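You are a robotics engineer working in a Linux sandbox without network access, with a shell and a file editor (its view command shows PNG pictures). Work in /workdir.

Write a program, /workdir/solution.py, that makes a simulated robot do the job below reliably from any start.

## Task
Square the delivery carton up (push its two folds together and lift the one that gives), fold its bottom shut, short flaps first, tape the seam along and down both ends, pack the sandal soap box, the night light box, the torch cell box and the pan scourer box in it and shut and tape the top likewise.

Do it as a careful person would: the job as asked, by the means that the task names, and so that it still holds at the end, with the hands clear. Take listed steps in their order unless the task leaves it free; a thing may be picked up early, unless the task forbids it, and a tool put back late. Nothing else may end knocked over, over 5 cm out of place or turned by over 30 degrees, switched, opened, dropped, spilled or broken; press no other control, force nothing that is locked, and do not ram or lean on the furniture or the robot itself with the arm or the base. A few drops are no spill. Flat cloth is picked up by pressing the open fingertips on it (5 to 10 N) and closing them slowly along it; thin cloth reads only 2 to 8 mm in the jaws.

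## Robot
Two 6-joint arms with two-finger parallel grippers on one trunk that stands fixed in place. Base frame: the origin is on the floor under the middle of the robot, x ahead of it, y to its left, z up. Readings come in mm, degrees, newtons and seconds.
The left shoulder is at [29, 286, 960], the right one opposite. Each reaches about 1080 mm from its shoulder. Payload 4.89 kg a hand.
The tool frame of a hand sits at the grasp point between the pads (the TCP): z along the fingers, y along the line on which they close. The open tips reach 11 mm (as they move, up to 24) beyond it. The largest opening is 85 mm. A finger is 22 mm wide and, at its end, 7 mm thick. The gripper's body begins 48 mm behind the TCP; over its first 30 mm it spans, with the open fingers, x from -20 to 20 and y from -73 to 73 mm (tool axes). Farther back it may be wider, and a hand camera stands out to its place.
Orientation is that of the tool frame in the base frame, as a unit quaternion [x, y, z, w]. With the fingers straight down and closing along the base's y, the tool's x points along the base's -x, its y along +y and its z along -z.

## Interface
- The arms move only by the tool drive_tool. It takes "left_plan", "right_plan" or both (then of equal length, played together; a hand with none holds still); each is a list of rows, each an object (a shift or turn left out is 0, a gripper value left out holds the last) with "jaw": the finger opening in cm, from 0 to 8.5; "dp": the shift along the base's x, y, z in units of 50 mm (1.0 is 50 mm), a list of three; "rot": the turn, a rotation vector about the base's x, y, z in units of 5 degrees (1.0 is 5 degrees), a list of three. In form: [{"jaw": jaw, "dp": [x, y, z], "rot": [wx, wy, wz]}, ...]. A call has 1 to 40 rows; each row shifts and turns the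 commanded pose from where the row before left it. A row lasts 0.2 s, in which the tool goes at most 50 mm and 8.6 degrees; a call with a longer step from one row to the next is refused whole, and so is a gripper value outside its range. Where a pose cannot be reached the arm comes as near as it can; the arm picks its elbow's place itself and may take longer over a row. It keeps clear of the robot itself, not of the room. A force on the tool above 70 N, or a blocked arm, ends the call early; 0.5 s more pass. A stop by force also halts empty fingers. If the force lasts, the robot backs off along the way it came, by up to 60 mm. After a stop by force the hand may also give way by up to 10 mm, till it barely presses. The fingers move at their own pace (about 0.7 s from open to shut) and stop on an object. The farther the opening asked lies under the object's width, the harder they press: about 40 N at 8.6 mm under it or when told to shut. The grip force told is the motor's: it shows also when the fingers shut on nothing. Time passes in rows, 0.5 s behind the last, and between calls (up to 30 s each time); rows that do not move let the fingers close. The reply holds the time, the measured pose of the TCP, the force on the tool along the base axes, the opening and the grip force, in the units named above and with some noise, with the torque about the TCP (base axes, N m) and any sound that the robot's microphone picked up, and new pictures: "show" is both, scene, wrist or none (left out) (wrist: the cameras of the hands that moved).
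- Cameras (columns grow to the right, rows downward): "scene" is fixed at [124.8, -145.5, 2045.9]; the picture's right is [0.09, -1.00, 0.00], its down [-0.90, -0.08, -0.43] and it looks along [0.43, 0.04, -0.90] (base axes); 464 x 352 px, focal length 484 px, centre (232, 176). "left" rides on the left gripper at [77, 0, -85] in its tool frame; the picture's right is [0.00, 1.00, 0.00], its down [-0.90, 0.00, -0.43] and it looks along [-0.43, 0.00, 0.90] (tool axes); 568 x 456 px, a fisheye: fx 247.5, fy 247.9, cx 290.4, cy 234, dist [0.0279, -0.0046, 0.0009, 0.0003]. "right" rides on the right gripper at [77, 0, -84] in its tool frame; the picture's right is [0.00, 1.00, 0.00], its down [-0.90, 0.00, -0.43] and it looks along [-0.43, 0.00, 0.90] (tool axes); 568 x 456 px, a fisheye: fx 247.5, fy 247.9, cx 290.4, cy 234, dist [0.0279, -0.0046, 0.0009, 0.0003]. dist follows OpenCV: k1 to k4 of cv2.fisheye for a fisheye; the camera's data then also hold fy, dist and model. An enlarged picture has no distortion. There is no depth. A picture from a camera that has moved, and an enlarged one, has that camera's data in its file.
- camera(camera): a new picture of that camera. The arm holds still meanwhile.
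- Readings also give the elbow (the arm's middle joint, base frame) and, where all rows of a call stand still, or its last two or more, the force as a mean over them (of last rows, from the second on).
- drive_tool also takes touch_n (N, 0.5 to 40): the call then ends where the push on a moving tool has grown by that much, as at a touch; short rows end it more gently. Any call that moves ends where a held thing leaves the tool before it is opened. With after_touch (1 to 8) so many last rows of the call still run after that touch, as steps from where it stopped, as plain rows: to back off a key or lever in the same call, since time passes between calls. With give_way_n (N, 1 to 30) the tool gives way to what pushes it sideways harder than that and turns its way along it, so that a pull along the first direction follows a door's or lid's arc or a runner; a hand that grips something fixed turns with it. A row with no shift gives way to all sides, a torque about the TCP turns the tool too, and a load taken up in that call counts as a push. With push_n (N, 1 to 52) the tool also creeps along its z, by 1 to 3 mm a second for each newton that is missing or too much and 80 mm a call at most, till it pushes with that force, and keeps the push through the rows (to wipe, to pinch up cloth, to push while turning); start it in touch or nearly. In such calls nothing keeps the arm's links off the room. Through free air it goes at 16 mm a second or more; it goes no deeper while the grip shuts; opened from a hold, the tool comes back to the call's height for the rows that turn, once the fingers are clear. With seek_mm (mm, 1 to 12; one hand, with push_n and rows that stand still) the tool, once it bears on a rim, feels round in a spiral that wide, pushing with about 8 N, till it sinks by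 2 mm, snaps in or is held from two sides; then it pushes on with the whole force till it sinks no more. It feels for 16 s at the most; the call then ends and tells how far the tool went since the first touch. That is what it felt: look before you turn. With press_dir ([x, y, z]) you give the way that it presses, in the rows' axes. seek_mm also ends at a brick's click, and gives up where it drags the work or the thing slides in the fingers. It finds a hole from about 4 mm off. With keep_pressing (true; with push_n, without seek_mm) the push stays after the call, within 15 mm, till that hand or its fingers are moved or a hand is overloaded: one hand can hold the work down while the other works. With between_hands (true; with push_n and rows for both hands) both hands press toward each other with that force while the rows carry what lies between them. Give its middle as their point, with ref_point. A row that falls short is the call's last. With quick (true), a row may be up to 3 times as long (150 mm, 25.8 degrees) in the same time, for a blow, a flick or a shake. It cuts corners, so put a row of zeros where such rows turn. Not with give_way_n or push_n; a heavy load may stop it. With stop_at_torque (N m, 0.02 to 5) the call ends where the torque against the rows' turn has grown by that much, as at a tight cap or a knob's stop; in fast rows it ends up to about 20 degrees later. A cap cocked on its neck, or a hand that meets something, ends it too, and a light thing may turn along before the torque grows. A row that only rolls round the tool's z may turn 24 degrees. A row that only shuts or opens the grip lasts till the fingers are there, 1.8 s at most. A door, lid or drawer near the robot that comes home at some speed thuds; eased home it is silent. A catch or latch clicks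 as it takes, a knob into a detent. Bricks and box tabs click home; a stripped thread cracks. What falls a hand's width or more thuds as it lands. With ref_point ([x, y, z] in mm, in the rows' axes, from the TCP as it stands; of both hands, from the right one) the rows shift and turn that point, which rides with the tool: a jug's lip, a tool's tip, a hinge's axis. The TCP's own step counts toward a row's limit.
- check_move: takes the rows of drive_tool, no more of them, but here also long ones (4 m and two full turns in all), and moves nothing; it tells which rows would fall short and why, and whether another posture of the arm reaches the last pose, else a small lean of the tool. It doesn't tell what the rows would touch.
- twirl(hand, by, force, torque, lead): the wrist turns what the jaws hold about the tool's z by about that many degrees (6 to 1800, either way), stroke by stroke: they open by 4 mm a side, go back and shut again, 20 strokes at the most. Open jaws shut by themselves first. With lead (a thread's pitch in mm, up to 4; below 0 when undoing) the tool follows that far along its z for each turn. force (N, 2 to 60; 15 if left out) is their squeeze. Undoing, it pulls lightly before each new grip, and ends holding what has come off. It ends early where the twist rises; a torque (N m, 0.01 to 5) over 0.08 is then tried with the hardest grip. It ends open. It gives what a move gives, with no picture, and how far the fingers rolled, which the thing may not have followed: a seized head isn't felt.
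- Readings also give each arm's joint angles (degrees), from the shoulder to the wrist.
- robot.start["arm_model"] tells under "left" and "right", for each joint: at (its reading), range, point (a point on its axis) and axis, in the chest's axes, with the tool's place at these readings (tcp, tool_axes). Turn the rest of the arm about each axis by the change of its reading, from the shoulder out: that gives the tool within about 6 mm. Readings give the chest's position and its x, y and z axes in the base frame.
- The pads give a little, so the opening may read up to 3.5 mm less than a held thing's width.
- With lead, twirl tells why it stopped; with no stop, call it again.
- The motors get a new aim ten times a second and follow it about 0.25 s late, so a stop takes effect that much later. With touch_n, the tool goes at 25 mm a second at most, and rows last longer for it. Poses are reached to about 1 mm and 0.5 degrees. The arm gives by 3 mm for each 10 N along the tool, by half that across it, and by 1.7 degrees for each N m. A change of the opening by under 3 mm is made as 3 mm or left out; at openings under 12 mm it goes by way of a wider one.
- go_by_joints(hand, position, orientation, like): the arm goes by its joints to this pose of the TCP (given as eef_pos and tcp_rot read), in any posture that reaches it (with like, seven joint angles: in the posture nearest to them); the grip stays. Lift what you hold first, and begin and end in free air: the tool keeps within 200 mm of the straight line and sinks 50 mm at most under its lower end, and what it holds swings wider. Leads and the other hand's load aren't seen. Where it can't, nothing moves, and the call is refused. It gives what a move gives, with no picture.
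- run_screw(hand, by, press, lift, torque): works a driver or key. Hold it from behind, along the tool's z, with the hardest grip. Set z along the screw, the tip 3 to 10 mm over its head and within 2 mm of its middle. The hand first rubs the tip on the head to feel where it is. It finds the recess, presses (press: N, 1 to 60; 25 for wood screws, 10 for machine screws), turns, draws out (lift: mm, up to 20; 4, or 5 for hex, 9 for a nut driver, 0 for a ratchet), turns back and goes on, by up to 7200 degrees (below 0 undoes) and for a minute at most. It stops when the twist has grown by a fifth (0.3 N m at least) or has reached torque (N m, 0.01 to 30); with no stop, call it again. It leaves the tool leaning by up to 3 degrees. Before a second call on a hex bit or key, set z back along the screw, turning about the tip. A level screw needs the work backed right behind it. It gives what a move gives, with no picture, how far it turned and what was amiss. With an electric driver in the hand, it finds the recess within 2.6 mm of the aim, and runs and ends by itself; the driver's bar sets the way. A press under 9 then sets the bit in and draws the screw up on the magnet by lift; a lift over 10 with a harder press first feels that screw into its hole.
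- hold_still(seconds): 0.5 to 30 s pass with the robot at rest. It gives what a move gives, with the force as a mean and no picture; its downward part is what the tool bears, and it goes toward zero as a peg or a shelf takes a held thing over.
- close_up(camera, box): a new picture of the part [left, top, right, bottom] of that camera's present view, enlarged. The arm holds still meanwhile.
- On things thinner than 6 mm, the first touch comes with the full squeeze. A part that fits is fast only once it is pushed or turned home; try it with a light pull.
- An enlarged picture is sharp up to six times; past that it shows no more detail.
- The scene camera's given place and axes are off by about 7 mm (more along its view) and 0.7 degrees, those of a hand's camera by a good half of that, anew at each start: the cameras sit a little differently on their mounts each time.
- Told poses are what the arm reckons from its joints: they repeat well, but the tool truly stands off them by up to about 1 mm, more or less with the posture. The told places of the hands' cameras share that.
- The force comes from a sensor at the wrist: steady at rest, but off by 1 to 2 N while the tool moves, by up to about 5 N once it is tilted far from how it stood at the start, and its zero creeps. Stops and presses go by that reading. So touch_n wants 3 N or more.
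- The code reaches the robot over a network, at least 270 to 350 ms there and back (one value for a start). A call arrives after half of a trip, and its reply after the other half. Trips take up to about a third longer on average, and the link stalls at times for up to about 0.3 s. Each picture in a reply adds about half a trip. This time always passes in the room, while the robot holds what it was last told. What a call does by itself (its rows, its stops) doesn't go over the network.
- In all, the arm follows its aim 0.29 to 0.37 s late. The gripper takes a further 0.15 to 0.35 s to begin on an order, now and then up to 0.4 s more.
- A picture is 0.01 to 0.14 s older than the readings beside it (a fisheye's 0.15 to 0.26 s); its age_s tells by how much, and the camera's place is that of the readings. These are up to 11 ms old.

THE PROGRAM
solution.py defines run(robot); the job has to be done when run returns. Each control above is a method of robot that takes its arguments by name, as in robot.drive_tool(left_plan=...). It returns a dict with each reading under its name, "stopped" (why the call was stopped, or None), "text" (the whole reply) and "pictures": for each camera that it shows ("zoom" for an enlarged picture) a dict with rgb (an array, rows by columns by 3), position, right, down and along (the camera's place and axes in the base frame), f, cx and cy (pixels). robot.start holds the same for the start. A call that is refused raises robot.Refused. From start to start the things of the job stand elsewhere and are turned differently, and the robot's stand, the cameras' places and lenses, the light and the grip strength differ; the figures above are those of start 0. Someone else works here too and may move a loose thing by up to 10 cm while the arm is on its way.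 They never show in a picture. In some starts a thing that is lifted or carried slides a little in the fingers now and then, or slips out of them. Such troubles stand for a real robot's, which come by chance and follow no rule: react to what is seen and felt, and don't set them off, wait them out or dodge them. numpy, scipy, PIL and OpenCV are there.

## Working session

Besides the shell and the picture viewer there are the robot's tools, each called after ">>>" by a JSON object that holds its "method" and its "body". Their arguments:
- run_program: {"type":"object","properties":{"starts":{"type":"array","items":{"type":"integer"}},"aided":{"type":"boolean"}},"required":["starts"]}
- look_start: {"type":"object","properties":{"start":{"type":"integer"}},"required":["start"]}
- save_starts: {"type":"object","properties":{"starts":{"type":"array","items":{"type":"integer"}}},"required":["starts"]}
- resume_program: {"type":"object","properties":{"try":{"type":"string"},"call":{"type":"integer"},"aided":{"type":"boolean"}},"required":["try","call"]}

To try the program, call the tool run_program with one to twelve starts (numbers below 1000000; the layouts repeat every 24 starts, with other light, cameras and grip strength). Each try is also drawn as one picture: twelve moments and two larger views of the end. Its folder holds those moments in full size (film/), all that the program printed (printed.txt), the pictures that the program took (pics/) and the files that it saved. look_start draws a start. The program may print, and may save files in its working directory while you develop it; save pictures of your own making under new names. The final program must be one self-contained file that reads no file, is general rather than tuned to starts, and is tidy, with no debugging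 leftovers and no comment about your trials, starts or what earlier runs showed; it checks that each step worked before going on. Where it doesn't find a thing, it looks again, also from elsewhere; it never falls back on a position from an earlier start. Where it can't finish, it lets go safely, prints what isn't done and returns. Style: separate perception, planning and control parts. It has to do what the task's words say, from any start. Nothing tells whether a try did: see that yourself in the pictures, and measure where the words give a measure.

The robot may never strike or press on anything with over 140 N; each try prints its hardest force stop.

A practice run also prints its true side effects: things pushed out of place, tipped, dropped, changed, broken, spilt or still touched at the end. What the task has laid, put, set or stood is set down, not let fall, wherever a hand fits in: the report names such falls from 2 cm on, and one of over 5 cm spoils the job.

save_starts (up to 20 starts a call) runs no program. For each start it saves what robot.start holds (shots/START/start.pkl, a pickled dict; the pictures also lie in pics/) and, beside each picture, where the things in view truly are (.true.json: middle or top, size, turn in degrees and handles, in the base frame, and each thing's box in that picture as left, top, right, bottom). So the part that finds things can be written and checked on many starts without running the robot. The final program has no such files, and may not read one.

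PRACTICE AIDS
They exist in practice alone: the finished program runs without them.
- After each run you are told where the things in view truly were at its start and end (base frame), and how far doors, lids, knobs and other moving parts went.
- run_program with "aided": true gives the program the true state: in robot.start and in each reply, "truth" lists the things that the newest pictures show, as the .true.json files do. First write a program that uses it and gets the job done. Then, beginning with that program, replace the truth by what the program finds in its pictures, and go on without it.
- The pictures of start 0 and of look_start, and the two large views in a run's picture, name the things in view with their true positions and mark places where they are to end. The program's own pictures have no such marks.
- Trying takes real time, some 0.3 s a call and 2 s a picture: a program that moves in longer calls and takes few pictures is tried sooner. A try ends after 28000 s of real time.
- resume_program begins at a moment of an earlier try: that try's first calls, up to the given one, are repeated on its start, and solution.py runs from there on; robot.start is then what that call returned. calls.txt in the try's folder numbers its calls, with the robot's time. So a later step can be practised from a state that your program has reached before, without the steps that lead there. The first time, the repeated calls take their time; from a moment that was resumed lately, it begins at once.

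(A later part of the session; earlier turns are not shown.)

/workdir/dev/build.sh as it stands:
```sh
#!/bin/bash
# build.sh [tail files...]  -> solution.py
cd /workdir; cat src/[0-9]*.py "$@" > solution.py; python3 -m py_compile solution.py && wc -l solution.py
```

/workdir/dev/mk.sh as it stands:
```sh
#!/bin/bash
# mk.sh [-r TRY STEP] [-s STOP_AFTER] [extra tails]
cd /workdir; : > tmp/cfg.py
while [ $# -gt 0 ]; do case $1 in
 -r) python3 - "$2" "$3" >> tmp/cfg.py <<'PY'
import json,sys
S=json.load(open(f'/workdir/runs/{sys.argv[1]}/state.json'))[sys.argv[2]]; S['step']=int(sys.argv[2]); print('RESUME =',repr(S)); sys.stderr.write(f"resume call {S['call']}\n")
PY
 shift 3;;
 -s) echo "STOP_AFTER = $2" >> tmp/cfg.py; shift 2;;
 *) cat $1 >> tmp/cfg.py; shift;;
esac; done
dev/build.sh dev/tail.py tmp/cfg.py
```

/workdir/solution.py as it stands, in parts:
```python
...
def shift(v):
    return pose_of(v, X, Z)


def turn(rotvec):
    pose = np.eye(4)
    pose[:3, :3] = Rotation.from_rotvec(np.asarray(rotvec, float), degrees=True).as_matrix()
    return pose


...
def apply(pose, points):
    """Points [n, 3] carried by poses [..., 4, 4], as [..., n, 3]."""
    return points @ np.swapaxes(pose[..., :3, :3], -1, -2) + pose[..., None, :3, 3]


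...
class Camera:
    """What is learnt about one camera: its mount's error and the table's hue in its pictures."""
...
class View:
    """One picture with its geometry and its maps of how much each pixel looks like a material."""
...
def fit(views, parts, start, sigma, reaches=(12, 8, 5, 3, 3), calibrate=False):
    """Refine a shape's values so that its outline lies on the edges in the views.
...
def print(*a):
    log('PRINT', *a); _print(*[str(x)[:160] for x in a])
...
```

```bash
cd /workdir && for s in 30 51 31; do echo "=== $s"; grep -n -A4 -B1 "in hand gun" runs/070_start$s/log.txt | grep -v "cam " | grep -E "in hand|handle seen|hand_over|close_on|shut_evenly|PRINT" | cut -c1-230 | head -60; done
```

```text
=== 30
130:    in hand gun (array([ 1.2, -0.4, -2. ]), array([ 0.1, -2.7, -0.4]))
131-      handle seen [ 549.4 -609.6  882.3] true [552.0, -609.0, 881.0]
180:    in hand gun (array([-2.9,  3. , -0.3]), array([ 0.2, -0.6, 16.2]))
181-      handle seen [ 396.5  -14.3 1080.3] true [394.0, -15.0, 1079.0]
182-  110 t376 hand_over:2368 r6 R[ 403.9   -9.  1067.4] F[-4.5 -7.7 -6.8] w34/22 
183-  111 t381 hand_over:2369 r18 L[ 394.8  -13.8 1116.3] F[0.  0.4 0. ] w50/0 
184-  112 t383 shut_evenly:1665 r3 L[ 395.   -13.8 1116.3] F[-0.1  0.4  0.1] w34/22 
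241:    in hand gun None
242-  159 t548 hand_over:2369 r17 L[ 395.1  -14.7 1195.9] F[-0.2  0.2 -0.5] w50/0 
243-  160 t550 shut_evenly:1665 r3 L[ 395.1  -14.4 1196.1] F[-0.3  0.9  0.7] w34/22 
=== 51
214:    in hand gun (array([0.8, 0.4, 5.7]), array([  0.1, -15.5,   0.2]))
215-      handle seen [ 382.8 -596.2  886.3] true [386.0, -593.0, 873.0]
253:    in hand gun (array([-2.9, -0.7,  4.6]), array([  0.1, -11.2,   0.2]))
254-      handle seen [ 384.7 -593.4  880.3] true [387.0, -592.0, 891.0]
306:    in hand gun (array([ 1.6, -0. , -2.3]), array([ 0. , -1.8,  0. ]))
307-      handle seen [ 384.3 -603.8  883.4] true [387.0, -601.0, 880.0]
319:    in hand gun None
355:    in hand gun (array([ 2.3, -0.1, -2.2]), array([ 0. , -3.2,  0. ]))
356-      handle seen [ 382.9 -603.4  884.2] true [385.0, -601.0, 882.0]
411:    in hand gun (array([ 2.3, -0.2, -1.4]), array([ 0.1, -2.7,  0.1]))
412-      handle seen [ 382.  -626.4  883.3] true [384.0, -624.0, 881.0]
520:    in hand gun None
521-  323 t1037 hand_over:2369 r18 L[ 407.4  119.1 1202.5] F[-0.2 -0.4  0.3] w50/0 
522-  324 t1039 shut_evenly:1665 r3 L[ 407.6  119.2 1202.5] F[ 0.1 -0.8  0.3] w0/16 
523-  325 t1042 close_on_handle:2224 r3 L[ 407.2  119.  1202.3] F[ 0.1 -0.8  0.4] w50/0 
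524-  326 t1045 hand_over:2373 r10 L[ 408.2  146.3 1272.8] F[-0.1 -1.1 -0.9] w50/0 
527:    in hand gun None
528-  329 t1051 hand_over:2369 r18 L[ 407.7  119.2 1203. ] F[ 0.1 -0.3  0.1] w50/0 
529-  330 t1054 shut_evenly:1665 r3 L[ 407.8  119.3 1203. ] F[-0.1 -0.4  0.1] w0/17 
530-  331 t1056 close_on_handle:2224 r3 L[ 407.9  119.4 1203. ] F[0.1 0.  0.4] w50/0 
531-  332 t1059 hand_over:2373 r10 L[ 408.7  146.4 1273. ] F[ 0.4 -0.9 -0.5] w50/0 
534:    in hand gun None
535-  335 t1065 hand_over:2369 r18 L[ 409.   119.4 1202.2] F[ 0.2 -0.5  0.7] w50/0 
536-  336 t1068 shut_evenly:1665 r3 L[ 409.1  119.5 1202.2] F[ 0.1 -0.8  0.5] w0/17 
537-  337 t1070 close_on_handle:2224 r3 L[ 408.9  119.5 1202.2] F[ 0.8 -0.5  0.4] w50/0 
538-  338 t1073 hand_over:2373 r10 L[ 409.3  146.3 1272.7] F[ 0.3 -0.5 -0.6] w50/0 
545:    in hand gun None
585:    in hand gun (array([-2.7,  0.9, -0.1]), array([-0.2, -0.2, 20.9]))
586-      handle seen [ 407.4  108.4 1167.5] true [405.0, 104.0, 1166.0]
587-  373 t1202 hand_over:2368 r7 R[ 409.5  108.6 1159.2] F[-1.1  0.7 -5.8] w34/21 
588-  374 t1206 hand_over:2369 r18 L[ 407.5  119.6 1203.1] F[-0.1 -0.7  0.4] w50/0 
589-  375 t1208 shut_evenly:1665 r3 L[ 407.4  119.8 1203.1] F[-1.3  0.6  0.9] w34/21 
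596:    in hand gun (array([-6.2,  7.3, -0.6]), array([-0.1,  1. , 13.1]))
597-      handle seen [ 391.5  112.3 1163.4] true [391.0, 113.0, 1164.0]
598-  382 t1233 hand_over:2368 r5 L[ 414.4  118.4 1209.2] F[-0.4 -1.  -4.6] w34/21 
599-  383 t1237 hand_over:2369 r17 R[ 405.3   93.1 1144.4] F[-0.9 -0.1 -1.4] w50/0 
600-  384 t1240 shut_evenly:1665 r3 R[ 404.1   93.4 1144. ] F[-2.5  0.4 -2. ] w22/21 
608:    in hand gun (array([-8.6, -0. , -3.5]), array([0. , 0.7, 0.2]))
609-      handle seen [ 390.9 -619.6  884.5] true [394.0, -617.0, 895.0]
=== 31
144:    in hand gun (array([ 1.8, -0.2, -2. ]), array([ 0.1, -1.9, -0.2]))
145-      handle seen [ 405.1 -617.9  882.3] true [408.0, -616.0, 879.0]
187:    in hand gun (array([-2.7,  5.9, -0.2]), array([ 0.1, -0.2, 15. ]))
188-      handle seen [ 392.9  -15.4 1160.6] true [393.0, -14.0, 1158.0]
189-  105 t351 hand_over:2368 r5 R[ 405.7   -8.1 1146.8] F[-0.1  0.1 -5. ] w34/20 
190-  106 t355 hand_over:2369 r17 L[ 395.4  -14.7 1196.2] F[-1.  -0.1  0.6] w50/0 
191-  107 t357 shut_evenly:1665 r3 L[ 394.9  -14.2 1196. ] F[-0.6  3.3  2.4] w34/21 
198:    in hand gun (array([-0.9,  8.7,  0.4]), array([-0.2,  0.7, -8.3]))
199-      handle seen [ 393.3  -11.1 1158.4] true [393.0, -11.0, 1156.0]
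200-  114 t380 hand_over:2368 r3 L[ 399.1  -22.5 1196.2] F[-0.7 -0.3  0.7] w34/21 
201-  115 t384 hand_over:2369 r17 R[ 392.8  -16.6 1131.9] F[-0.6 -0.3 -0.7] w50/0 
202-  116 t386 shut_evenly:1665 r3 R[ 392.5  -16.3 1131.8] F[-2.4  1.9 -0.3] w22/21 
208:    in hand gun (array([-12.2,  -0.2,  -5.2]), array([-0. ,  0.4, -0.3]))
209-      handle seen [ 419.  -612.5  883.6] true [421.0, -610.0, 893.0]
241:    in hand gun (array([ 1.3, -0.2, -2.6]), array([ 0.1, -1.2, -0.2]))
242-      handle seen [ 393.7 -620.8  882.1] true [397.0, -618.0, 878.0]
285:    in hand gun (array([ 1.8, -0.5, -6.8]), array([ 0.1, 11.6,  0.1]))
286-      handle seen [ 393.6 -621.   881.4] true [408.0, -614.0, 888.0]
306:    in hand gun (array([ 1.7, -0.3, -2.6]), array([ 0.1, -1.4, -0.2]))
307-      handle seen [ 391.8 -619.9  882.2] true [395.0, -618.0, 879.0]
349:    in hand gun None
350-  207 t685 hand_over:2369 r18 L[ 395.7  -14.2 1195.8] F[-0.6  0.2 -0.2] w50/0 
351-  208 t688 shut_evenly:1665 r3 L[ 395.6  -13.9 1195.9] F[-1.5  1.7  0.1] w34/21 
358:    in hand gun (array([ 0.1,  8.3, -1.9]), array([ 0.5,  0.2, -8.5]))
359-      handle seen [ 391.6  -13.1 1159.7] true [394.0, -12.0, 1157.0]
360-  215 t710 hand_over:2368 r3 L[ 400.7  -20.4 1195. ] F[-0.5  0.2 -0.2] w34/21 
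361-  216 t714 hand_over:2369 r17 R[ 393.3  -15.5 1131.2] F[-0.4  0.7 -0.4] w50/0 
362-  217 t716 shut_evenly:1665 r3 R[ 393.3  -15.5 1131.2] F[-0.9  0.7 -0.2] w22/21 
369:    in hand gun None
```

```bash
cd /workdir && grep -n "def gun_in_hand" -A32 src/40_vision.py src/45_scene.py | cut -c1-170; grep -n "ROLLED_GUN_LOOKS\|^GUN_LOOKS" -A3 src/*.py | cut -c1-170 | head -30; sed -n 505,545p runs/070_start51/log.txt | cut -c1-220; ls runs/070_start51/*.pkl
```

```text
src/45_scene.py:212:def gun_in_hand(views, tool, grip, looks):
src/45_scene.py-213-    """The tool's pose in the frame of the gun that it holds, or None. `grip` is how it was seen last."""
src/45_scene.py-214-    def regrip(values):
src/45_scene.py-215-        return grip @ shift(values[:3]) @ turn(values[3:])
src/45_scene.py-216-
src/45_scene.py-217-    def held(solids):
src/45_scene.py-218-        return lambda values: [apply(tool @ np.linalg.inv(regrip(values)), solid) for solid in solids]
src/45_scene.py-219-
src/45_scene.py-220-    parts = [(material, held(solids)) for material, solids in looks]
src/45_scene.py-221-    for slide, pivot in itertools.product((0, 15, -15), (0, -12, 12)):
src/45_scene.py-222-        result = fit(views, parts, np.array([slide, 0, 0, 0, pivot, 0]), [6, 1, 6, 0.7, 4, 0.7], reaches=(14, 12, 8, 5, 3, 3))
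src/45_scene.py-223-        if result.share > POOR_SHARE:
src/45_scene.py-224-            return regrip(result.values)
src/45_scene.py-225-    return None
src/45_scene.py-226-
src/45_scene.py-227-
src/45_scene.py-228-def untaped(views, frame, rim):
src/45_scene.py-229-    """The stretches of the seam and the end walls on which no view shows a band unlike the card beside it."""
src/45_scene.py-230-    end, top = HALF_LENGTH + CARD / 2, rim + CARD / 2
src/45_scene.py-231-    stretches = {"the seam": (grid(np.arange(-100, 101, 20), [0], [top]), Z),
src/45_scene.py-232-                 "the left end": (grid([-end], [0], top - np.array([10, 22, 34])), -X),
src/45_scene.py-233-                 "the right end": (grid([end], [0], top - np.array([10, 22, 34])), X)}
src/45_scene.py-234-    bare = []
src/45_scene.py-235-    for name, (points, normal) in stretches.items():
src/45_scene.py-236-        contrasts = []
src/45_scene.py-237-        for view in views:
src/45_scene.py-238-            if unit(view.pose()[:3, 3] - apply(frame, points).mean(0)) @ frame[:3, :3] @ normal > 0.1:
src/45_scene.py-239-                colours = view.colours(apply(frame, points[:, None] + Y * column([-10, 10, -42, 42])))[..., :3]
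src/45_scene.py-240-                colours[..., 2] = 0.3 * np.log(colours[..., 2] + 0.02)
src/45_scene.py-241-                contrasts.append(np.linalg.norm(colours[:, :2] - colours[:, 2:], axis=-1))
src/45_scene.py-242-        if contrasts and (np.max(contrasts, axis=0).min(-1) < 0.06).mean() > 0.15:
src/45_scene.py-243-            bare.append(name)
src/45_scene.py-244-    return bare
src/30_shapes.py:103:GUN_LOOKS = [("red", GUN_RED), ("roll", [TAPE_ROLL] + GUN_RED)]
src/30_shapes.py-104-# Where it lies rolled over, its plate hides most of the roll.
src/30_shapes.py:105:ROLLED_GUN_LOOKS = [("red", [GUN_HANDLE]), ("roll", [TAPE_ROLL[TAPE_ROLL[:, 1] > 35], GUN_HANDLE])]
src/30_shapes.py-106-GUN_BALLS = np.array([(-40, 0, 29, 20), (0, 0, 29, 20), (60, 0, 29, 20), (130, 26, 29, 59), (185, -12, 27, 36),
src/30_shapes.py-107-                      (228, -32, 27, 31)], float)
src/30_shapes.py-108-GUN_BULK = [cuboid((-58, 80), (-12, 12), (0, 46)), cuboid((76, 184), (-30, 79), (0, 58)),
--
src/45_scene.py:61:        looks = ROLLED_GUN_LOOKS if roll else GUN_LOOKS
src/45_scene.py-62-        self.become([(material, [apply(self.lying, solid) for solid in solids]) for material, solids in looks])
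src/45_scene.py-63-
src/45_scene.py-64-
--
src/70_job.py:579:            grip = gun_in_hand(self.look(HANDS), arms.measured(giver), np.linalg.inv(frame) @ arms.aim[giver], ROLLED_GUN_LOOKS)
src/70_job.py-580-            if grip is not None:
src/70_job.py-581-                arms.move({giver: (frame @ grip)[None]}, 8)
src/70_job.py-582-            if not arms.move(reach, 5, touch=8, settle=2) and self.close_on_handle(taker):
    locate pan scourer box [406.8 362.9 -10.5] share 0.00 moved 0.0 spread [25. 25. 12.] TRUE [406. 360. 763. -11.]
  314 t1004 travel:1864 r10 L[ 430.2  330.  1179.7] F[ 0.2 -0.1  0.8] w85/0 R[ 579.8 -385.1  858.3] F[0.1 0.4 1.3] w50/0 
  315 cam right
    locate tray [393.2 245.3  -8.7] share 0.00 moved 0.0 spread [25. 25. 12.] TRUE [393. 243. 747.  -8.]
    locate torch cell box [402.9 284.1  -6.3] share 0.00 moved 0.0 spread [25. 25. 12.] TRUE [403. 281. 758.  -6.]
    locate sandal soap box [379.3 128.   -6.9] share 0.00 moved 0.0 spread [25. 25. 12.] TRUE [380. 127. 760.  -5.]
    locate night light box [383.1 205.1 -13.4] share 0.00 moved 0.0 spread [25. 25. 12.] TRUE [383. 205. 762. -10.]
    locate pan scourer box [406.8 362.9 -10.5] share 0.00 moved 0.0 spread [25. 25. 12.] TRUE [406. 360. 763. -11.]
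  316 t1010 grip_gun:2230 r9 R[ 554.9 -382.   772.6] F[0.4 0.2 1. ] w50/0 
  317 t1012 shut_evenly:1665 r3 R[ 554.9 -382.   772.7] F[0.2 0.6 1.3] w34/20 
  318 t1016 fetch_gun:2292 r16 R[ 555.1 -381.7  883.7] F[-0.3  0.9 -3.3] w34/21 
  319 t1027 travel:1864 r40 L[ 407.3  146.2 1273.1] F[ 0.1 -0.4  0. ] w50/0 R[ 644.1  -83.6 1099.7] F[-0.4  0.3 -5.3] w34/21 
  320 t1031 travel:1864 r15 L[ 407.2  146.2 1273.1] F[ 0.3 -0.5 -0.3] w50/0 R[ 409.4  106.  1152.1] F[ 0.2 -0.7 -6.4] w34/21 
  321 cam left
  322 cam right
    in hand gun None
  323 t1037 hand_over:2369 r18 L[ 407.4  119.1 1202.5] F[-0.2 -0.4  0.3] w50/0 
  324 t1039 shut_evenly:1665 r3 L[ 407.6  119.2 1202.5] F[ 0.1 -0.8  0.3] w0/16 
  325 t1042 close_on_handle:2224 r3 L[ 407.2  119.  1202.3] F[ 0.1 -0.8  0.4] w50/0 
  326 t1045 hand_over:2373 r10 L[ 408.2  146.3 1272.8] F[-0.1 -1.1 -0.9] w50/0 
  327 cam left
  328 cam right
    in hand gun None
  329 t1051 hand_over:2369 r18 L[ 407.7  119.2 1203. ] F[ 0.1 -0.3  0.1] w50/0 
  330 t1054 shut_evenly:1665 r3 L[ 407.8  119.3 1203. ] F[-0.1 -0.4  0.1] w0/17 
  331 t1056 close_on_handle:2224 r3 L[ 407.9  119.4 1203. ] F[0.1 0.  0.4] w50/0 
  332 t1059 hand_over:2373 r10 L[ 408.7  146.4 1273. ] F[ 0.4 -0.9 -0.5] w50/0 
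  333 cam left
  334 cam right
    in hand gun None
  335 t1065 hand_over:2369 r18 L[ 409.   119.4 1202.2] F[ 0.2 -0.5  0.7] w50/0 
  336 t1068 shut_evenly:1665 r3 L[ 409.1  119.5 1202.2] F[ 0.1 -0.8  0.5] w0/17 
  337 t1070 close_on_handle:2224 r3 L[ 408.9  119.5 1202.2] F[ 0.8 -0.5  0.4] w50/0 
  338 t1073 hand_over:2373 r10 L[ 409.3  146.3 1272.7] F[ 0.3 -0.5 -0.6] w50/0 
PRINT Could not drop 2: the left hand cannot take the tape gun over
  339 t1075 note_fall:1849 r0 L[ 409.4  146.3 1272.7] F[ 0.1 -0.5 -0.9] w50/0 R[ 409.6  106.1 1151.9] F[ 0.1 -0.4 -6. ] w34/21 
  340 t1085 travel:1864 r40 L[ 430.3  329.7 1180.3] F[ 0.5 -0.3  0.9] w50/0 R[ 588.1  -61.4 1104.8] F[ 0.   0.7 -5.7] w34/21 
  341 t1094 travel:1864 r40 L[ 430.2  329.7 1180.3] F[0.1 0.  1. ] w50/0 R[ 432.7 -494.5  890.4] F[ 0.5  0.7 -4.7] w34/21 
  342 t1097 travel:1864 r10 L[ 430.2  329.6 1180.3] F[0.4 0.  1. ] w50/0 R[ 397.1 -614.1  883.5] F[0.7 0.7 0.1] w35/21 
  343 cam right
    in hand gun None
runs/070_start51/hand322.pkl
runs/070_start51/hand328.pkl
runs/070_start51/hand334.pkl
runs/070_start51/hand372.pkl
runs/070_start51/hand381.pkl
```

```bash
cd /workdir && sed -n 172,275p runs/070_start30/log.txt | grep -v " cam " | cut -c1-220
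```

```text
    locate pan scourer box [634.5 186.2 117.8] share 0.00 moved 0.0 spread [25. 25. 12.] TRUE [633. 184. 763. -62.]
  103 t348 grip_gun:2230 r9 R[ 638.5 -629.9  772.7] F[-2.7 -6.4 -2.3] w50/0 
  104 t350 shut_evenly:1665 r3 R[ 638.5 -629.9  772.7] F[-3.  -6.4 -2.4] w34/22 
  105 t354 fetch_gun:2292 r16 R[ 638.6 -630.2  882.9] F[-2.2 -5.2 -6.8] w34/22 
  106 t365 travel:1864 r40 L[ 429.6  330.4 1179.8] F[ 0.4 -0.2  0.1] w50/0 R[ 528.6 -170.9 1193.8] F[-1.9 -5.6 -5. ] w34/22 
  107 t373 travel:1864 r32 L[ 395.2  -13.9 1191.2] F[ 0.6  0.8 -0.4] w50/0 R[ 401.5  -10.9 1064.7] F[-3.4 -7.4 -6.2] w34/22 
    in hand gun (array([-2.9,  3. , -0.3]), array([ 0.2, -0.6, 16.2]))
      handle seen [ 396.5  -14.3 1080.3] true [394.0, -15.0, 1079.0]
  110 t376 hand_over:2368 r6 R[ 403.9   -9.  1067.4] F[-4.5 -7.7 -6.8] w34/22 
  111 t381 hand_over:2369 r18 L[ 394.8  -13.8 1116.3] F[0.  0.4 0. ] w50/0 
  112 t383 shut_evenly:1665 r3 L[ 395.   -13.8 1116.3] F[-0.1  0.4  0.1] w34/22 
  113 t385 release:1845 r3 R[ 404.1   -9.  1067.3] F[-5.6 -7.8 -3. ] w50/0 
  114 t388 spin_gun:2353 r10 R[ 329.   -53.6 1065.7] F[-5.  -6.9 -2. ] w50/0 
  115 t398 spin_gun:2354 r40 L[ 395.2  -13.7 1115.2] F[-0.1  0.1 -0.4] w34/22 
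  116 t403 spin_gun:2354 r19 L[ 395.1  -13.8 1115.3] F[0.3 0.8 0.1] w34/22 
PRINT Could not drop 0: FORCED hand-back failure
  117 t404 note_fall:1849 r0 L[ 395.   -13.8 1115.3] F[-0.1  0.8  0.3] w34/22 R[ 329.1  -53.6 1065.6] F[-5.1 -7.1 -2.2] w50/0 
  118 t408 back_off:1980 r4 L[ 395.2  -13.6 1136.1] F[-0.3  0.2 -4.5] w34/22 R[ 328.2  -53.3 1085.4] F[-6.  -7.9 -3.6] w50/0 
  119 t411 back_off:1980 r5 L[ 395.5  -13.9 1175.8] F[ 0.1  0.3 -4.5] w34/22 R[ 328.5  -53.4 1124.9] F[-5.2 -8.3 -3.7] w50/0 
  120 t414 back_off:1980 r6 R[ 328.7  -53.4 1185.2] F[-5.6 -7.7 -3.2] w50/0 
  121 t425 travel:1864 r40 L[ 571.4    4.6 1120. ] F[ 0.4  0.3 -4.6] w34/22 R[ 540.  -421.4 1147.5] F[ 0.  -2.7 -0.2] w50/0 
  122 t434 travel:1864 r40 L[ 777.3  116.3 1063.9] F[-1.3  0.9 -2.7] w34/22 R[ 428.9 -559.  1179.6] F[ 0.1 -1.5  0.3] w50/0 
  123 t441 set_down:2570 r26 L[776.9 115.7 940.5] F[-1.9  0.1  1.5] w34/22 
  124 t443 release:1845 r3 L[776.9 115.4 940. ] F[-1.4  1.   1.5] w53/0 
  125 t446 set_down:2572 r6 L[746.8  72.3 984.9] F[-0.8  0.5  1.1] w53/0 
  126 t449 travel:1864 r12 L[ 560.7  119.5 1151.6] F[ 0.3 -0.3 -0.7] w85/0 R[ 559.3 -439.8 1149.8] F[-0.2 -1.1 -0.3] w85/0 
  129 t454 travel:1864 r14 L[ 579.2   -0.3 1090.3] F[ 0.2  0.5 -0.3] w85/0 R[ 580.4 -340.5 1090. ] F[-0.1 -2.   0.2] w85/0 
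  132 t462 travel:1864 r26 L[ 579.5   -0.3 1090. ] F[-0.1  0.2  0.2] w85/0 R[ 580.6 -359.6 1090.2] F[ 1.  -1.   0.1] w85/0 
    locate carton [ 560.9 -252.7  -50.1   90.    90.    52.5   53. ] share 0.92 moved 0.2 spread [0.2 0.3 0.1 4.  4.  1.  1. ] TRUE [ 503. -303.  866.  -50.]
  135 t467 travel:1864 r14 L[593.8 244.5 938.4] F[-0.6 -1.2  0.6] w85/0 R[ 774.8 -128.7  981.9] F[-1.6 -1.4 -2.1] w85/0 
    rediscover tape gun True [704.1  25.7  64.4] 270  TRUE [705.  26. 772.  64.]
== 5 drop 0 (call 137, t 467)
    place for tape gun [764.1 125.7  49.4]
  138 t482 travel:1864 r26 L[ 429.6  329.7 1179.2] F[0.2 0.3 0. ] w85/0 R[700.9  18.8 857.3] F[ 0.1 -3.2 -0.6] w50/0 
    locate tape gun [703.4  25.1  68.8] share 0.35 moved 7.7 spread [0.6 0.8 0.5] TRUE [705.  26. 772.  64.]
    confirm None [704.1  25.7  64.4] []
  140 t485 travel:1864 r8 L[ 430.6  330.8 1180.3] F[0.2 0.1 0. ] w85/0 R[611.9 -18.6 967.6] F[-1.7 -4.6 -1.8] w85/0 
    locate tape gun [702.7  26.5  62.6] share 0.53 moved 4.2 spread [0.7 1.  0.4] TRUE [705.  26. 772.  64.]
  142 t489 travel:1864 r8 L[ 429.8  329.4 1180.1] F[-0.2  0.6 -0.5] w85/0 R[698.5  20.7 856.9] F[-0.4 -2.9 -0.7] w50/0 
  144 t494 grip_gun:2230 r9 R[711.4  42.2 772.9] F[-0.4 -2.3 -0.4] w50/0 
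  145 t496 shut_evenly:1665 r3 R[711.3  42.2 772.9] F[ 0.3 -2.1 -0.5] w34/22 
  146 t502 slide_gun:2379 r25 R[775.6 138.6 772.7] F[-1.3 -2.5  0. ] w34/22 
  147 t504 release:1845 r3 R[775.7 138.6 772.7] F[-0.5 -2.1 -0.8] w50/0 
  148 t506 slide_gun:2383 r5 R[759.9 119.1 857.8] F[ 0.  -2.8 -0.2] w50/0 
  149 t508 travel:1864 r3 L[ 430.4  330.2 1180. ] F[-0.3  0.3 -0.4] w85/0 R[756.  115.6 857.9] F[-0.8 -1.5 -0.3] w50/0 
    locate tape gun [761.4 126.5  49.7] share 0.41 moved 3.3 spread [0.6 0.7 0.7] TRUE [764. 125. 772.  50.]
    confirm 3.3413397496811683 [761.4 126.5  49.7] []
  151 t513 grip_gun:2230 r9 R[769.6 136.5 772.7] F[-0.6 -2.3 -0.2] w50/0 
  152 t515 shut_evenly:1665 r3 R[769.8 136.2 772.6] F[-0.1 -2.6  0.7] w34/22 
  153 t520 fetch_gun:2292 r16 R[769.4 135.8 883.2] F[-1.1 -2.7 -5.3] w34/22 
  154 t530 travel:1864 r40 L[ 436.5  312.7 1187.8] F[ 0.1  0.6 -0.4] w50/0 R[ 399.9  -11.9 1214.5] F[-6.9 -8.2 -7.7] w34/22 
  155 t539 travel:1864 r40 L[ 414.3   23.8 1265.2] F[-0.2  0.4 -0.1] w50/0 R[ 400.4  -11.2 1155.5] F[-8.2 -7.9 -7.3] w34/22 
  156 t542 travel:1864 r7 L[ 394.9  -14.6 1270.7] F[ 0.   0.5 -0.1] w50/0 R[ 400.   -11.4 1148.1] F[-7.3 -8.8 -7.4] w34/22 
    in hand gun None
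  159 t548 hand_over:2369 r17 L[ 395.1  -14.7 1195.9] F[-0.2  0.2 -0.5] w50/0 
  160 t550 shut_evenly:1665 r3 L[ 395.1  -14.4 1196.1] F[-0.3  0.9  0.7] w34/22 
  161 t551 release:1845 r3 R[ 399.6  -11.6 1149.1] F[-8.3 -8.6 -3.8] w50/0 heard: thud stopped in row 2 (left hand): the held thing left the tool; the comman
  162 t553 release:1845 r3 R[ 399.6  -11.5 1147.9] F[-8.  -8.2 -4.1] w50/0 heard: thud 
  163 t556 spin_gun:2353 r12 R[ 329.1  -52.1 1144.3] F[-5.1 -8.3 -2.9] w50/0 
  164 t565 spin_gun:2354 r40 L[ 394.6  -14.9 1196.2] F[-0.1  0.1 -0.2] w0/18 
  165 t570 spin_gun:2354 r19 L[ 394.8  -14.5 1196.4] F[ 0.1 -0.2  0.3] w0/17 
PRINT Could not drop 0: the tape gun has slipped out
  166 t572 note_fall:1849 r0 L[ 394.7  -14.5 1196.4] F[ 0.  -0.1  0.1] w0/18 R[ 329.2  -52.1 1144.3] F[-5.2 -8.1 -3. ] w50/0 
  167 t574 back_off:1980 r4 R[ 328.6  -53.1 1164.5] F[-6.  -8.1 -3.7] w50/0 
  168 t584 travel:1864 r40 L[ 560.   119.9 1149.2] F[ 0.  -0.2 -0.5] w85/0 R[ 598.7 -301.3 1121.3] F[-0.8 -2.   1.2] w85/0 
  169 t586 travel:1864 r9 L[ 560.   119.8 1149.2] F[ 0.1 -0.4 -0.3] w85/0 R[ 559.1 -441.  1150.2] F[-0.8 -1.   0.2] w85/0 
  172 t591 travel:1864 r14 L[ 580.4    0.2 1090.3] F[-0.1  0.6 -0.4] w85/0 R[ 580.  -339.1 1090.2] F[-0.6 -1.1 -0.4] w85/0 
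  175 t599 travel:1864 r26 L[ 580.2   -0.  1090.4] F[-0.2 -0.1 -0.2] w85/0 R[ 580.3 -361.  1090.4] F[ 0.  -0.7 -0.4] w85/0 
    locate carton [ 560.9 -252.8  -50.1   90.    90.    52.6   52.7] share 0.92 moved 0.1 spread [0.2 0.3 0.1 4.  4.  1.  0.9] TRUE [ 503. -303.  866.  -50.]
  178 t606 travel:1864 r26 L[606.4 251.6 981.7] F[ 0.9 -0.8 -1.6] w85/0 R[ 481.7  102.9 1042.5] F[-0.8 -2.9  0. ] w85/0 
    rediscover tape gun False [518.   88.   31.8] 0  TRUE [ 270.   77.  693. -101.]
  181 t619 travel:1864 r13 L[ 573.6   36.3 1135.6] F[ 1.1  0.9 -1. ] w85/0 R[ 421.6  -48.3 1106.4] F[-0.9 -2.7 -0.9] w85/0 
    rediscover tape gun False [518.   88.   31.8] 0  TRUE [ 270.   77.  693. -101.]
  184 t640 travel:1864 r26 L[ 560.6  119.6 1150. ] F[-0.3  0.1 -0.8] w85/0 R[ 560.1 -440.4 1150.3] F[ 0.4 -1.  -0.4] w85/0 
  187 t646 travel:1864 r14 L[ 580.3    0.4 1090.1] F[-0.1  0.1  0. ] w85/0 R[ 580.2 -339.8 1090.2] F[-0.5 -1.9  0. ] w85/0 
```

```bash
cd /workdir && dev/mk.sh >/dev/null && cat > dev/handtest.py <<'E'
import sys,glob,pickle,itertools,time
import numpy as np
sys.path.insert(0,'/workdir')
import solution as S
np.set_printoptions(precision=1,suppress=True,linewidth=200)
def load(f):
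    vs,tool,grip=pickle.load(open(f,'rb')); views=[]
    for d,m,h in vs:
        c=S.Camera(); c.mount,c.table_hue=m,h; views.append(S.View(d,c))
    return views,tool,grip
if __name__=='__main__':
  for f in sorted(glob.glob('/workdir/runs/070_*/hand*.pkl'))[int(sys.argv[1])::2]:
    views,tool,grip=load(f)
    regrip=lambda v: grip@S.shift(v[:3])@S.turn(v[3:])
    held=lambda solids: (lambda v:[S.apply(tool@np.linalg.inv(regrip(v)),s) for s in solids])
    parts=[(m,held(s)) for m,s in S.ROLLED_GUN_LOOKS]
    out=[]
    for pivot in (0,-15,15,-30,30,-45,45):
        r=S.fit(views,parts,np.array([0,0,0,0,pivot,0.]),[6,1,6,.7,5,.7],reaches=(14,12,8,5,3,3))
        out.append((r.share,pivot,r.values))
    b=max(out,key=lambda e:e[0])
    print(f[18:],' '.join(f'{p}:{s:.2f}({v[4]:.0f})' for s,p,v in out),'best',b[2],flush=True)
E
export OMP_NUM_THREADS=1; (python3 dev/handtest.py 0 > tmp/h0.txt &  python3 dev/handtest.py 1 > tmp/h1.txt; wait); sort tmp/h0.txt tmp/h1.txt; grep -n "POOR_SHARE" src/*.py | head
```

```text
start118/hand517.pkl 0:0.47(3) -15:0.43(-3) 15:0.48(17) -30:0.44(-12) 30:0.46(32) -45:0.23(-47) 45:0.46(31) best [ 1.3 -0.1  1.9 -0.  16.7 -0.2]
start135/hand198.pkl 0:0.26(-3) -15:0.36(-17) 15:0.30(16) -30:0.28(-21) 30:0.24(26) -45:0.19(-52) 45:0.19(29) best [  4.5  -0.6   2.3   0.2 -16.7  -0.9]
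start135/hand206.pkl 0:0.09(4) -15:0.11(-12) 15:0.47(22) -30:0.10(-30) 30:0.46(22) -45:0.09(-43) 45:0.08(49) best [ 5.6 -0.9 -6.   0.5 22.3  0.1]
start24/hand117.pkl 0:0.37(5) -15:0.33(-6) 15:0.34(7) -30:0.28(-43) 30:0.38(32) -45:0.24(-50) 45:0.30(40) best [-5.7  1.7 -4.2  0.2 32.   0.3]
start30/hand109.pkl 0:0.36(-3) -15:0.37(-18) 15:0.30(7) -30:0.49(-23) 30:0.11(29) -45:0.34(-34) 45:0.15(46) best [ -5.    0.3   0.9   0.3 -22.6  -0.5]
start30/hand158.pkl 0:0.34(7) -15:0.17(-16) 15:0.29(15) -30:0.18(-39) 30:0.29(32) -45:0.29(-48) 45:0.31(45) best [ 3.5  0.4 -5.4 -0.3  6.7  0.1]
start31/hand104.pkl 0:0.34(-1) -15:0.42(-17) 15:0.26(8) -30:0.32(-26) 30:0.12(30) -45:0.40(-31) 45:0.13(47) best [ -3.8   0.3   2.1   0.4 -17.4  -0.5]
start31/hand113.pkl 0:0.50(-8) -15:0.51(-9) 15:0.22(15) -30:0.16(-35) 30:0.08(33) -45:0.21(-47) 45:0.08(45) best [ 8.9  0.5 -0.9  0.6 -8.5 -0.2]
start31/hand206.pkl 0:0.35(-1) -15:0.40(-17) 15:0.33(8) -30:0.51(-23) 30:0.18(24) -45:0.39(-31) 45:0.16(47) best [ -7.4  -0.    4.1   0.3 -22.7  -0.5]
start31/hand214.pkl 0:0.53(-9) -15:0.53(-9) 15:0.24(15) -30:0.19(-36) 30:0.11(35) -45:0.22(-48) 45:0.09(46) best [ 8.3 -1.9 -0.   0.2 -8.6  0.5]
start38/hand111.pkl 0:0.34(0) -15:0.39(-18) 15:0.36(9) -30:0.50(-22) 30:0.20(25) -45:0.31(-34) 45:0.16(39) best [  4.8  -0.1   8.    0.  -21.9  -0. ]
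start38/hand120.pkl 0:0.43(-4) -15:0.17(-20) 15:0.46(-4) -30:0.18(-31) 30:0.16(33) -45:0.22(-45) 45:0.12(43) best [11.4 -0.8 -5.9  0.6 -4.1 -0. ]
start38/hand176.pkl 0:0.31(-0) -15:0.39(-15) 15:0.35(11) -30:0.27(-27) 30:0.37(28) -45:0.22(-56) 45:0.34(33) best [ -1.   -0.3   0.8   0.3 -14.9  -0.8]
start38/hand183.pkl 0:0.42(-3) -15:0.41(-6) 15:0.43(8) -30:0.18(-40) 30:0.28(20) -45:0.26(-52) 45:0.34(43) best [ 2.4 -0.3  3.3 -0.1  8.3 -0. ]
start38/hand190.pkl 0:0.39(1) -15:0.28(-9) 15:0.42(10) -30:0.21(-33) 30:0.35(33) -45:0.25(-44) 45:0.33(41) best [ 4.1 -0.1  6.3 -0.1  9.7  0. ]
start38/hand199.pkl 0:0.15(-3) -15:0.16(-18) 15:0.19(13) -30:0.17(-32) 30:0.29(24) -45:0.19(-46) 45:0.14(39) best [ 6.  -0.4 -2.1 -0.3 23.5  0.1]
start38/hand203.pkl 0:0.16(-1) -15:0.17(-15) 15:0.49(17) -30:0.13(-31) 30:0.34(20) -45:0.14(-46) 45:0.11(40) best [ 15.6   0.7 -18.6  -0.3  16.7  -0.2]
start5010/hand108.pkl 0:0.30(7) -15:0.32(-12) 15:0.38(21) -30:0.34(-14) 30:0.36(29) -45:0.20(-55) 45:0.17(43) best [-2.4 -1.5  6.4 -0.5 20.9  0.8]
start5010/hand224.pkl 0:0.36(-0) -15:0.36(-18) 15:0.36(4) -30:0.32(-23) 30:0.22(21) -45:0.25(-34) 45:0.18(39) best [ -1.6   0.3   4.4  -0.3 -17.6  -0.1]
start5010/hand232.pkl 0:0.42(-9) -15:0.43(-9) 15:0.27(8) -30:0.14(-38) 30:0.07(36) -45:0.19(-50) 45:0.08(38) best [ 7.   0.4 -1.9  1.1 -9.3 -0.3]
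start51/hand322.pkl 0:0.27(5) -15:0.25(-14) 15:0.26(10) -30:0.23(-42) 30:0.24(38) -45:0.24(-48) 45:0.26(41) best [ 5.1 -0.1  2.   0.1  4.8 -0.6]
start51/hand328.pkl 0:0.26(5) -15:0.25(-14) 15:0.28(10) -30:0.22(-43) 30:0.24(35) -45:0.27(-48) 45:0.26(41) best [-5.8 -1.1  2.8  0.1 10.4 -0.2]
start51/hand334.pkl 0:0.23(5) -15:0.21(-15) 15:0.23(10) -30:0.14(-34) 30:0.23(38) -45:0.21(-49) 45:0.24(41) best [-1.8  0.5  4.2 -0.  41.3  0.6]
start51/hand372.pkl 0:0.37(2) -15:0.39(-21) 15:0.32(9) -30:0.30(-22) 30:0.19(23) -45:0.26(-37) 45:0.16(39) best [ -2.7   0.1  -0.3  -0.1 -21.1  -0.2]
start51/hand381.pkl 0:0.14(0) -15:0.16(-21) 15:0.45(13) -30:0.15(-33) 30:0.13(33) -45:0.07(-43) 45:0.17(42) best [ 7.3 -0.7 -6.2  1.  13.1 -0.1]
start92/hand190.pkl 0:0.32(2) -15:0.32(-19) 15:0.23(8) -30:0.49(-23) 30:0.21(23) -45:0.33(-32) 45:0.13(49) best [ -5.    0.    3.4  -0.  -23.1  -0.2]
start92/hand273.pkl 0:0.34(4) -15:0.43(-13) 15:0.35(21) -30:0.45(-15) 30:0.36(24) -45:0.26(-48) 45:0.30(27) best [ 10.8  -0.3   7.4   0.2 -15.5  -0.7]
start93/hand204.pkl 0:0.38(2) -15:0.40(-19) 15:0.32(8) -30:0.46(-23) 30:0.23(23) -45:0.34(-37) 45:0.11(41) best [ -4.5   0.3   1.3  -0.2 -23.1  -0.1]
start93/hand213.pkl 0:0.12(3) -15:0.16(-9) 15:0.51(20) -30:0.15(-27) 30:0.26(29) -45:0.09(-45) 45:0.10(47) best [  6.2  -1.9 -16.7   0.5  20.1   0. ]
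src/45_scene.py:4:GOOD_SHARE, FAIR_SHARE, POOR_SHARE = 0.75, 0.6, 0.4  # of a thing's outline that is met in the pictures
src/45_scene.py:119:        if result.share >= POOR_SHARE:
src/45_scene.py:121:        return result.share >= POOR_SHARE
src/45_scene.py:162:        if result.share < POOR_SHARE:
src/45_scene.py:169:        gone = [thing for thing in things if self._fit(thing, views, thing.place, thing.form).share < POOR_SHARE]
src/45_scene.py:223:        if result.share > POOR_SHARE:
```

```bash
cd /workdir && cat > tmp/hv.py <<'E'
import sys,pickle,numpy as np
from PIL import Image
ims=[]
for f in sys.argv[1:]:
    vs,tool,grip=pickle.load(open('/workdir/runs/070_start'+f+'.pkl','rb'))
    ims.append(np.hstack([d['rgb'] for d,_,_ in vs]))
Image.fromarray(np.vstack(ims).astype(np.uint8)).save('/workdir/tmp/m.png')
E
python3 tmp/hv.py 51/hand322 30/hand158 31/hand206; grep -n "def gun_spinning_options" -B3 -A40 src/50_manoeuvres.py; grep -n "FETCHING_GRIPS =" -B3 -A6 src/50_manoeuvres.py;  grep -n "def gun_fetching_options" -A16 src/50_manoeuvres.py; grep -n "def laying_options" -A22 src/50_manoeuvres.py
```

```text
264-    return gun_handling_options([grip for grip in grips if keeps_off(gun, frame @ grip, PALM)], frame)
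265-
266-
267:def gun_spinning_options(grip, roll, new_grips):
268-    """In the base frame: the left hand takes the hanging gun by its handle's end, undoes its `roll` and gives it back."""
269-    end, back = pose_of([-36, 0, GUN_HEIGHT], -Z, X)[None], shift(-75 * Z)
270-    spun = end @ turn(-roll * Z)
271-    options = []
272-    points, spins = grid((420, 540), (0, 130), (1080, 1160)), (-roll, 360 - roll)
273-    for point, lean, azimuth, spin, new_grip in itertools.product(points, (0, 20), (-120, -150), spins, new_grips):
274-        frame = pose_of(point, leaning(lean, -Y), heading(azimuth) + Z * sind(lean))
275-        phases = {"hover": dict(left=end @ back, right=grip[None]), "reach": dict(left=end),
276-                  "stand back": dict(right=np.array([grip, new_grip]) @ back),
277-                  "spin": dict(left=end @ np.array([turn(angle * Z) for angle in np.linspace(0, spin, 5)])),
278-                  "take": dict(right=new_grip[None]), "leave": dict(left=spun @ back)}
279-        options.append(Manoeuvre({name: {hand: frame @ poses for hand, poses in phase.items()}
280-                                  for name, phase in phases.items()}, dict(left=50, right=50),
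281-                                 swept=apply(frame, grid((80, 160, 250), (-90, 0, 90), (-60, 30, 120)))))
282-    return options
283-
284-
285-def trail(gun, frames):
286-    return apply(frames, np.vstack(gun.solids()) * (X + Y) - ROOT * Z).reshape(-1, 3)
287-
288-
289-def gun_sliding_options(gun, target):
290-    """The gun is slid to `target`. Where room is short it is taken steeply, from ahead or by its handle's end."""
291-    frames, options = np.array([blend(np.eye(4), target, t) for t in np.linspace(0, 1, 9)]), []
292-    for along, tilt, cost in ((28, 45, 0), (28, 80, 0), (28, 105, 18), (-30, 45, 25), (-30, 80, 25), (-35, 28, 28)):
293-        for taking in gun_fetching_options(gun, [gun_grip(tilt, along) @ turn(180 * (tilt > 90) * Z)]):
294-            hover, reach = taking.phases["hover"], taking.phases["reach"]
295-            phases = {"hover": hover, "reach": reach, "slide": dict(right=frames @ reach["right"][-1]),
296-                      "leave": dict(right=target @ hover["right"])}
297-            options.append(taking._replace(phases=phases, swept=trail(gun, frames[2:]), cost=cost))
298-    return options
299-
300-
301-def gun_raking_options(gun, azimuth):
302-    """Where the handle is out of reach, the fingers go down behind the tape roll, or on it, and draw it toward `azimuth`."""
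303-    options, hub = [], apply(gun.lying, GUN_HUB)
304-    stands = [*itertools.product((65, 85, 105), (85, 50), (30, 45)), *itertools.product([0], [0], (30, 50, 65))]
305-    for veer, (behind, jaw, lean), twist, far in itertools.product((0, 25, -25, 50, -50), stands, (12, -12), (135, 70)):
306-        way = heading(azimuth + veer)
307-        points = hub * [1, 1, 1.25 if behind else 1.8] - behind * way + Z * column([90, 45, 0])
235-
236-TAPING_GRIP = gun_grip(45)
237-DROOPED_GRIP = shift([2, 0, -3]) @ gun_grip(42.5)  # what the gun's weight makes of it
238:FETCHING_GRIPS = [gun_grip(tilt, 28) for tilt in (45, 52, 65, 80, 100)]  # clear of the plate
239-
240-
241-def load_of(balls, grip):
242-    """Balls of a thing's frame in the frame of the tool that holds it at `grip`."""
243-    return np.column_stack([apply(np.linalg.inv(grip), balls[:, :3]), balls[:, 3]])
244-
261:def gun_fetching_options(gun, grips):
262-    """A gun on its nose is taken from its hub's side, any other from above; the higher its nose, the farther back."""
263-    frame = gun.lying if gun.roll == ON_NOSE else shift(-30 * gun.lying[2, 0] * X)
264-    return gun_handling_options([grip for grip in grips if keeps_off(gun, frame @ grip, PALM)], frame)
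265-
266-
267-def gun_spinning_options(grip, roll, new_grips):
268-    """In the base frame: the left hand takes the hanging gun by its handle's end, undoes its `roll` and gives it back."""
269-    end, back = pose_of([-36, 0, GUN_HEIGHT], -Z, X)[None], shift(-75 * Z)
270-    spun = end @ turn(-roll * Z)
271-    options = []
272-    points, spins = grid((420, 540), (0, 130), (1080, 1160)), (-roll, 360 - roll)
273-    for point, lean, azimuth, spin, new_grip in itertools.product(points, (0, 20), (-120, -150), spins, new_grips):
274-        frame = pose_of(point, leaning(lean, -Y), heading(azimuth) + Z * sind(lean))
275-        phases = {"hover": dict(left=end @ back, right=grip[None]), "reach": dict(left=end),
276-                  "stand back": dict(right=np.array([grip, new_grip]) @ back),
277-                  "spin": dict(left=end @ np.array([turn(angle * Z) for angle in np.linspace(0, spin, 5)])),
465:def laying_options(hand, thing, grip):
466-    """A thing is laid down flat; where the hand is level with it, its far end goes down first."""
467-    far_end, options = shift(X * np.vstack(thing.solids())[:, 0].max()), []
468-    for pitch in (20, 40, 60, 75) if grip[2, 2] > -0.3 else (0,):
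469-        down = (far_end @ turn(pitch * Y) @ np.linalg.inv(far_end) @ grip)[None]
470-        phases = {"hover": moved(down, 120 * Z), "lower": down, "leave": down @ shift(-70 * Z)}
471-        options.append(Manoeuvre({name: {hand: poses} for name, poses in phases.items()}, {hand: 60}, cost=pitch / 2))
472-    return options
473-
474-
```

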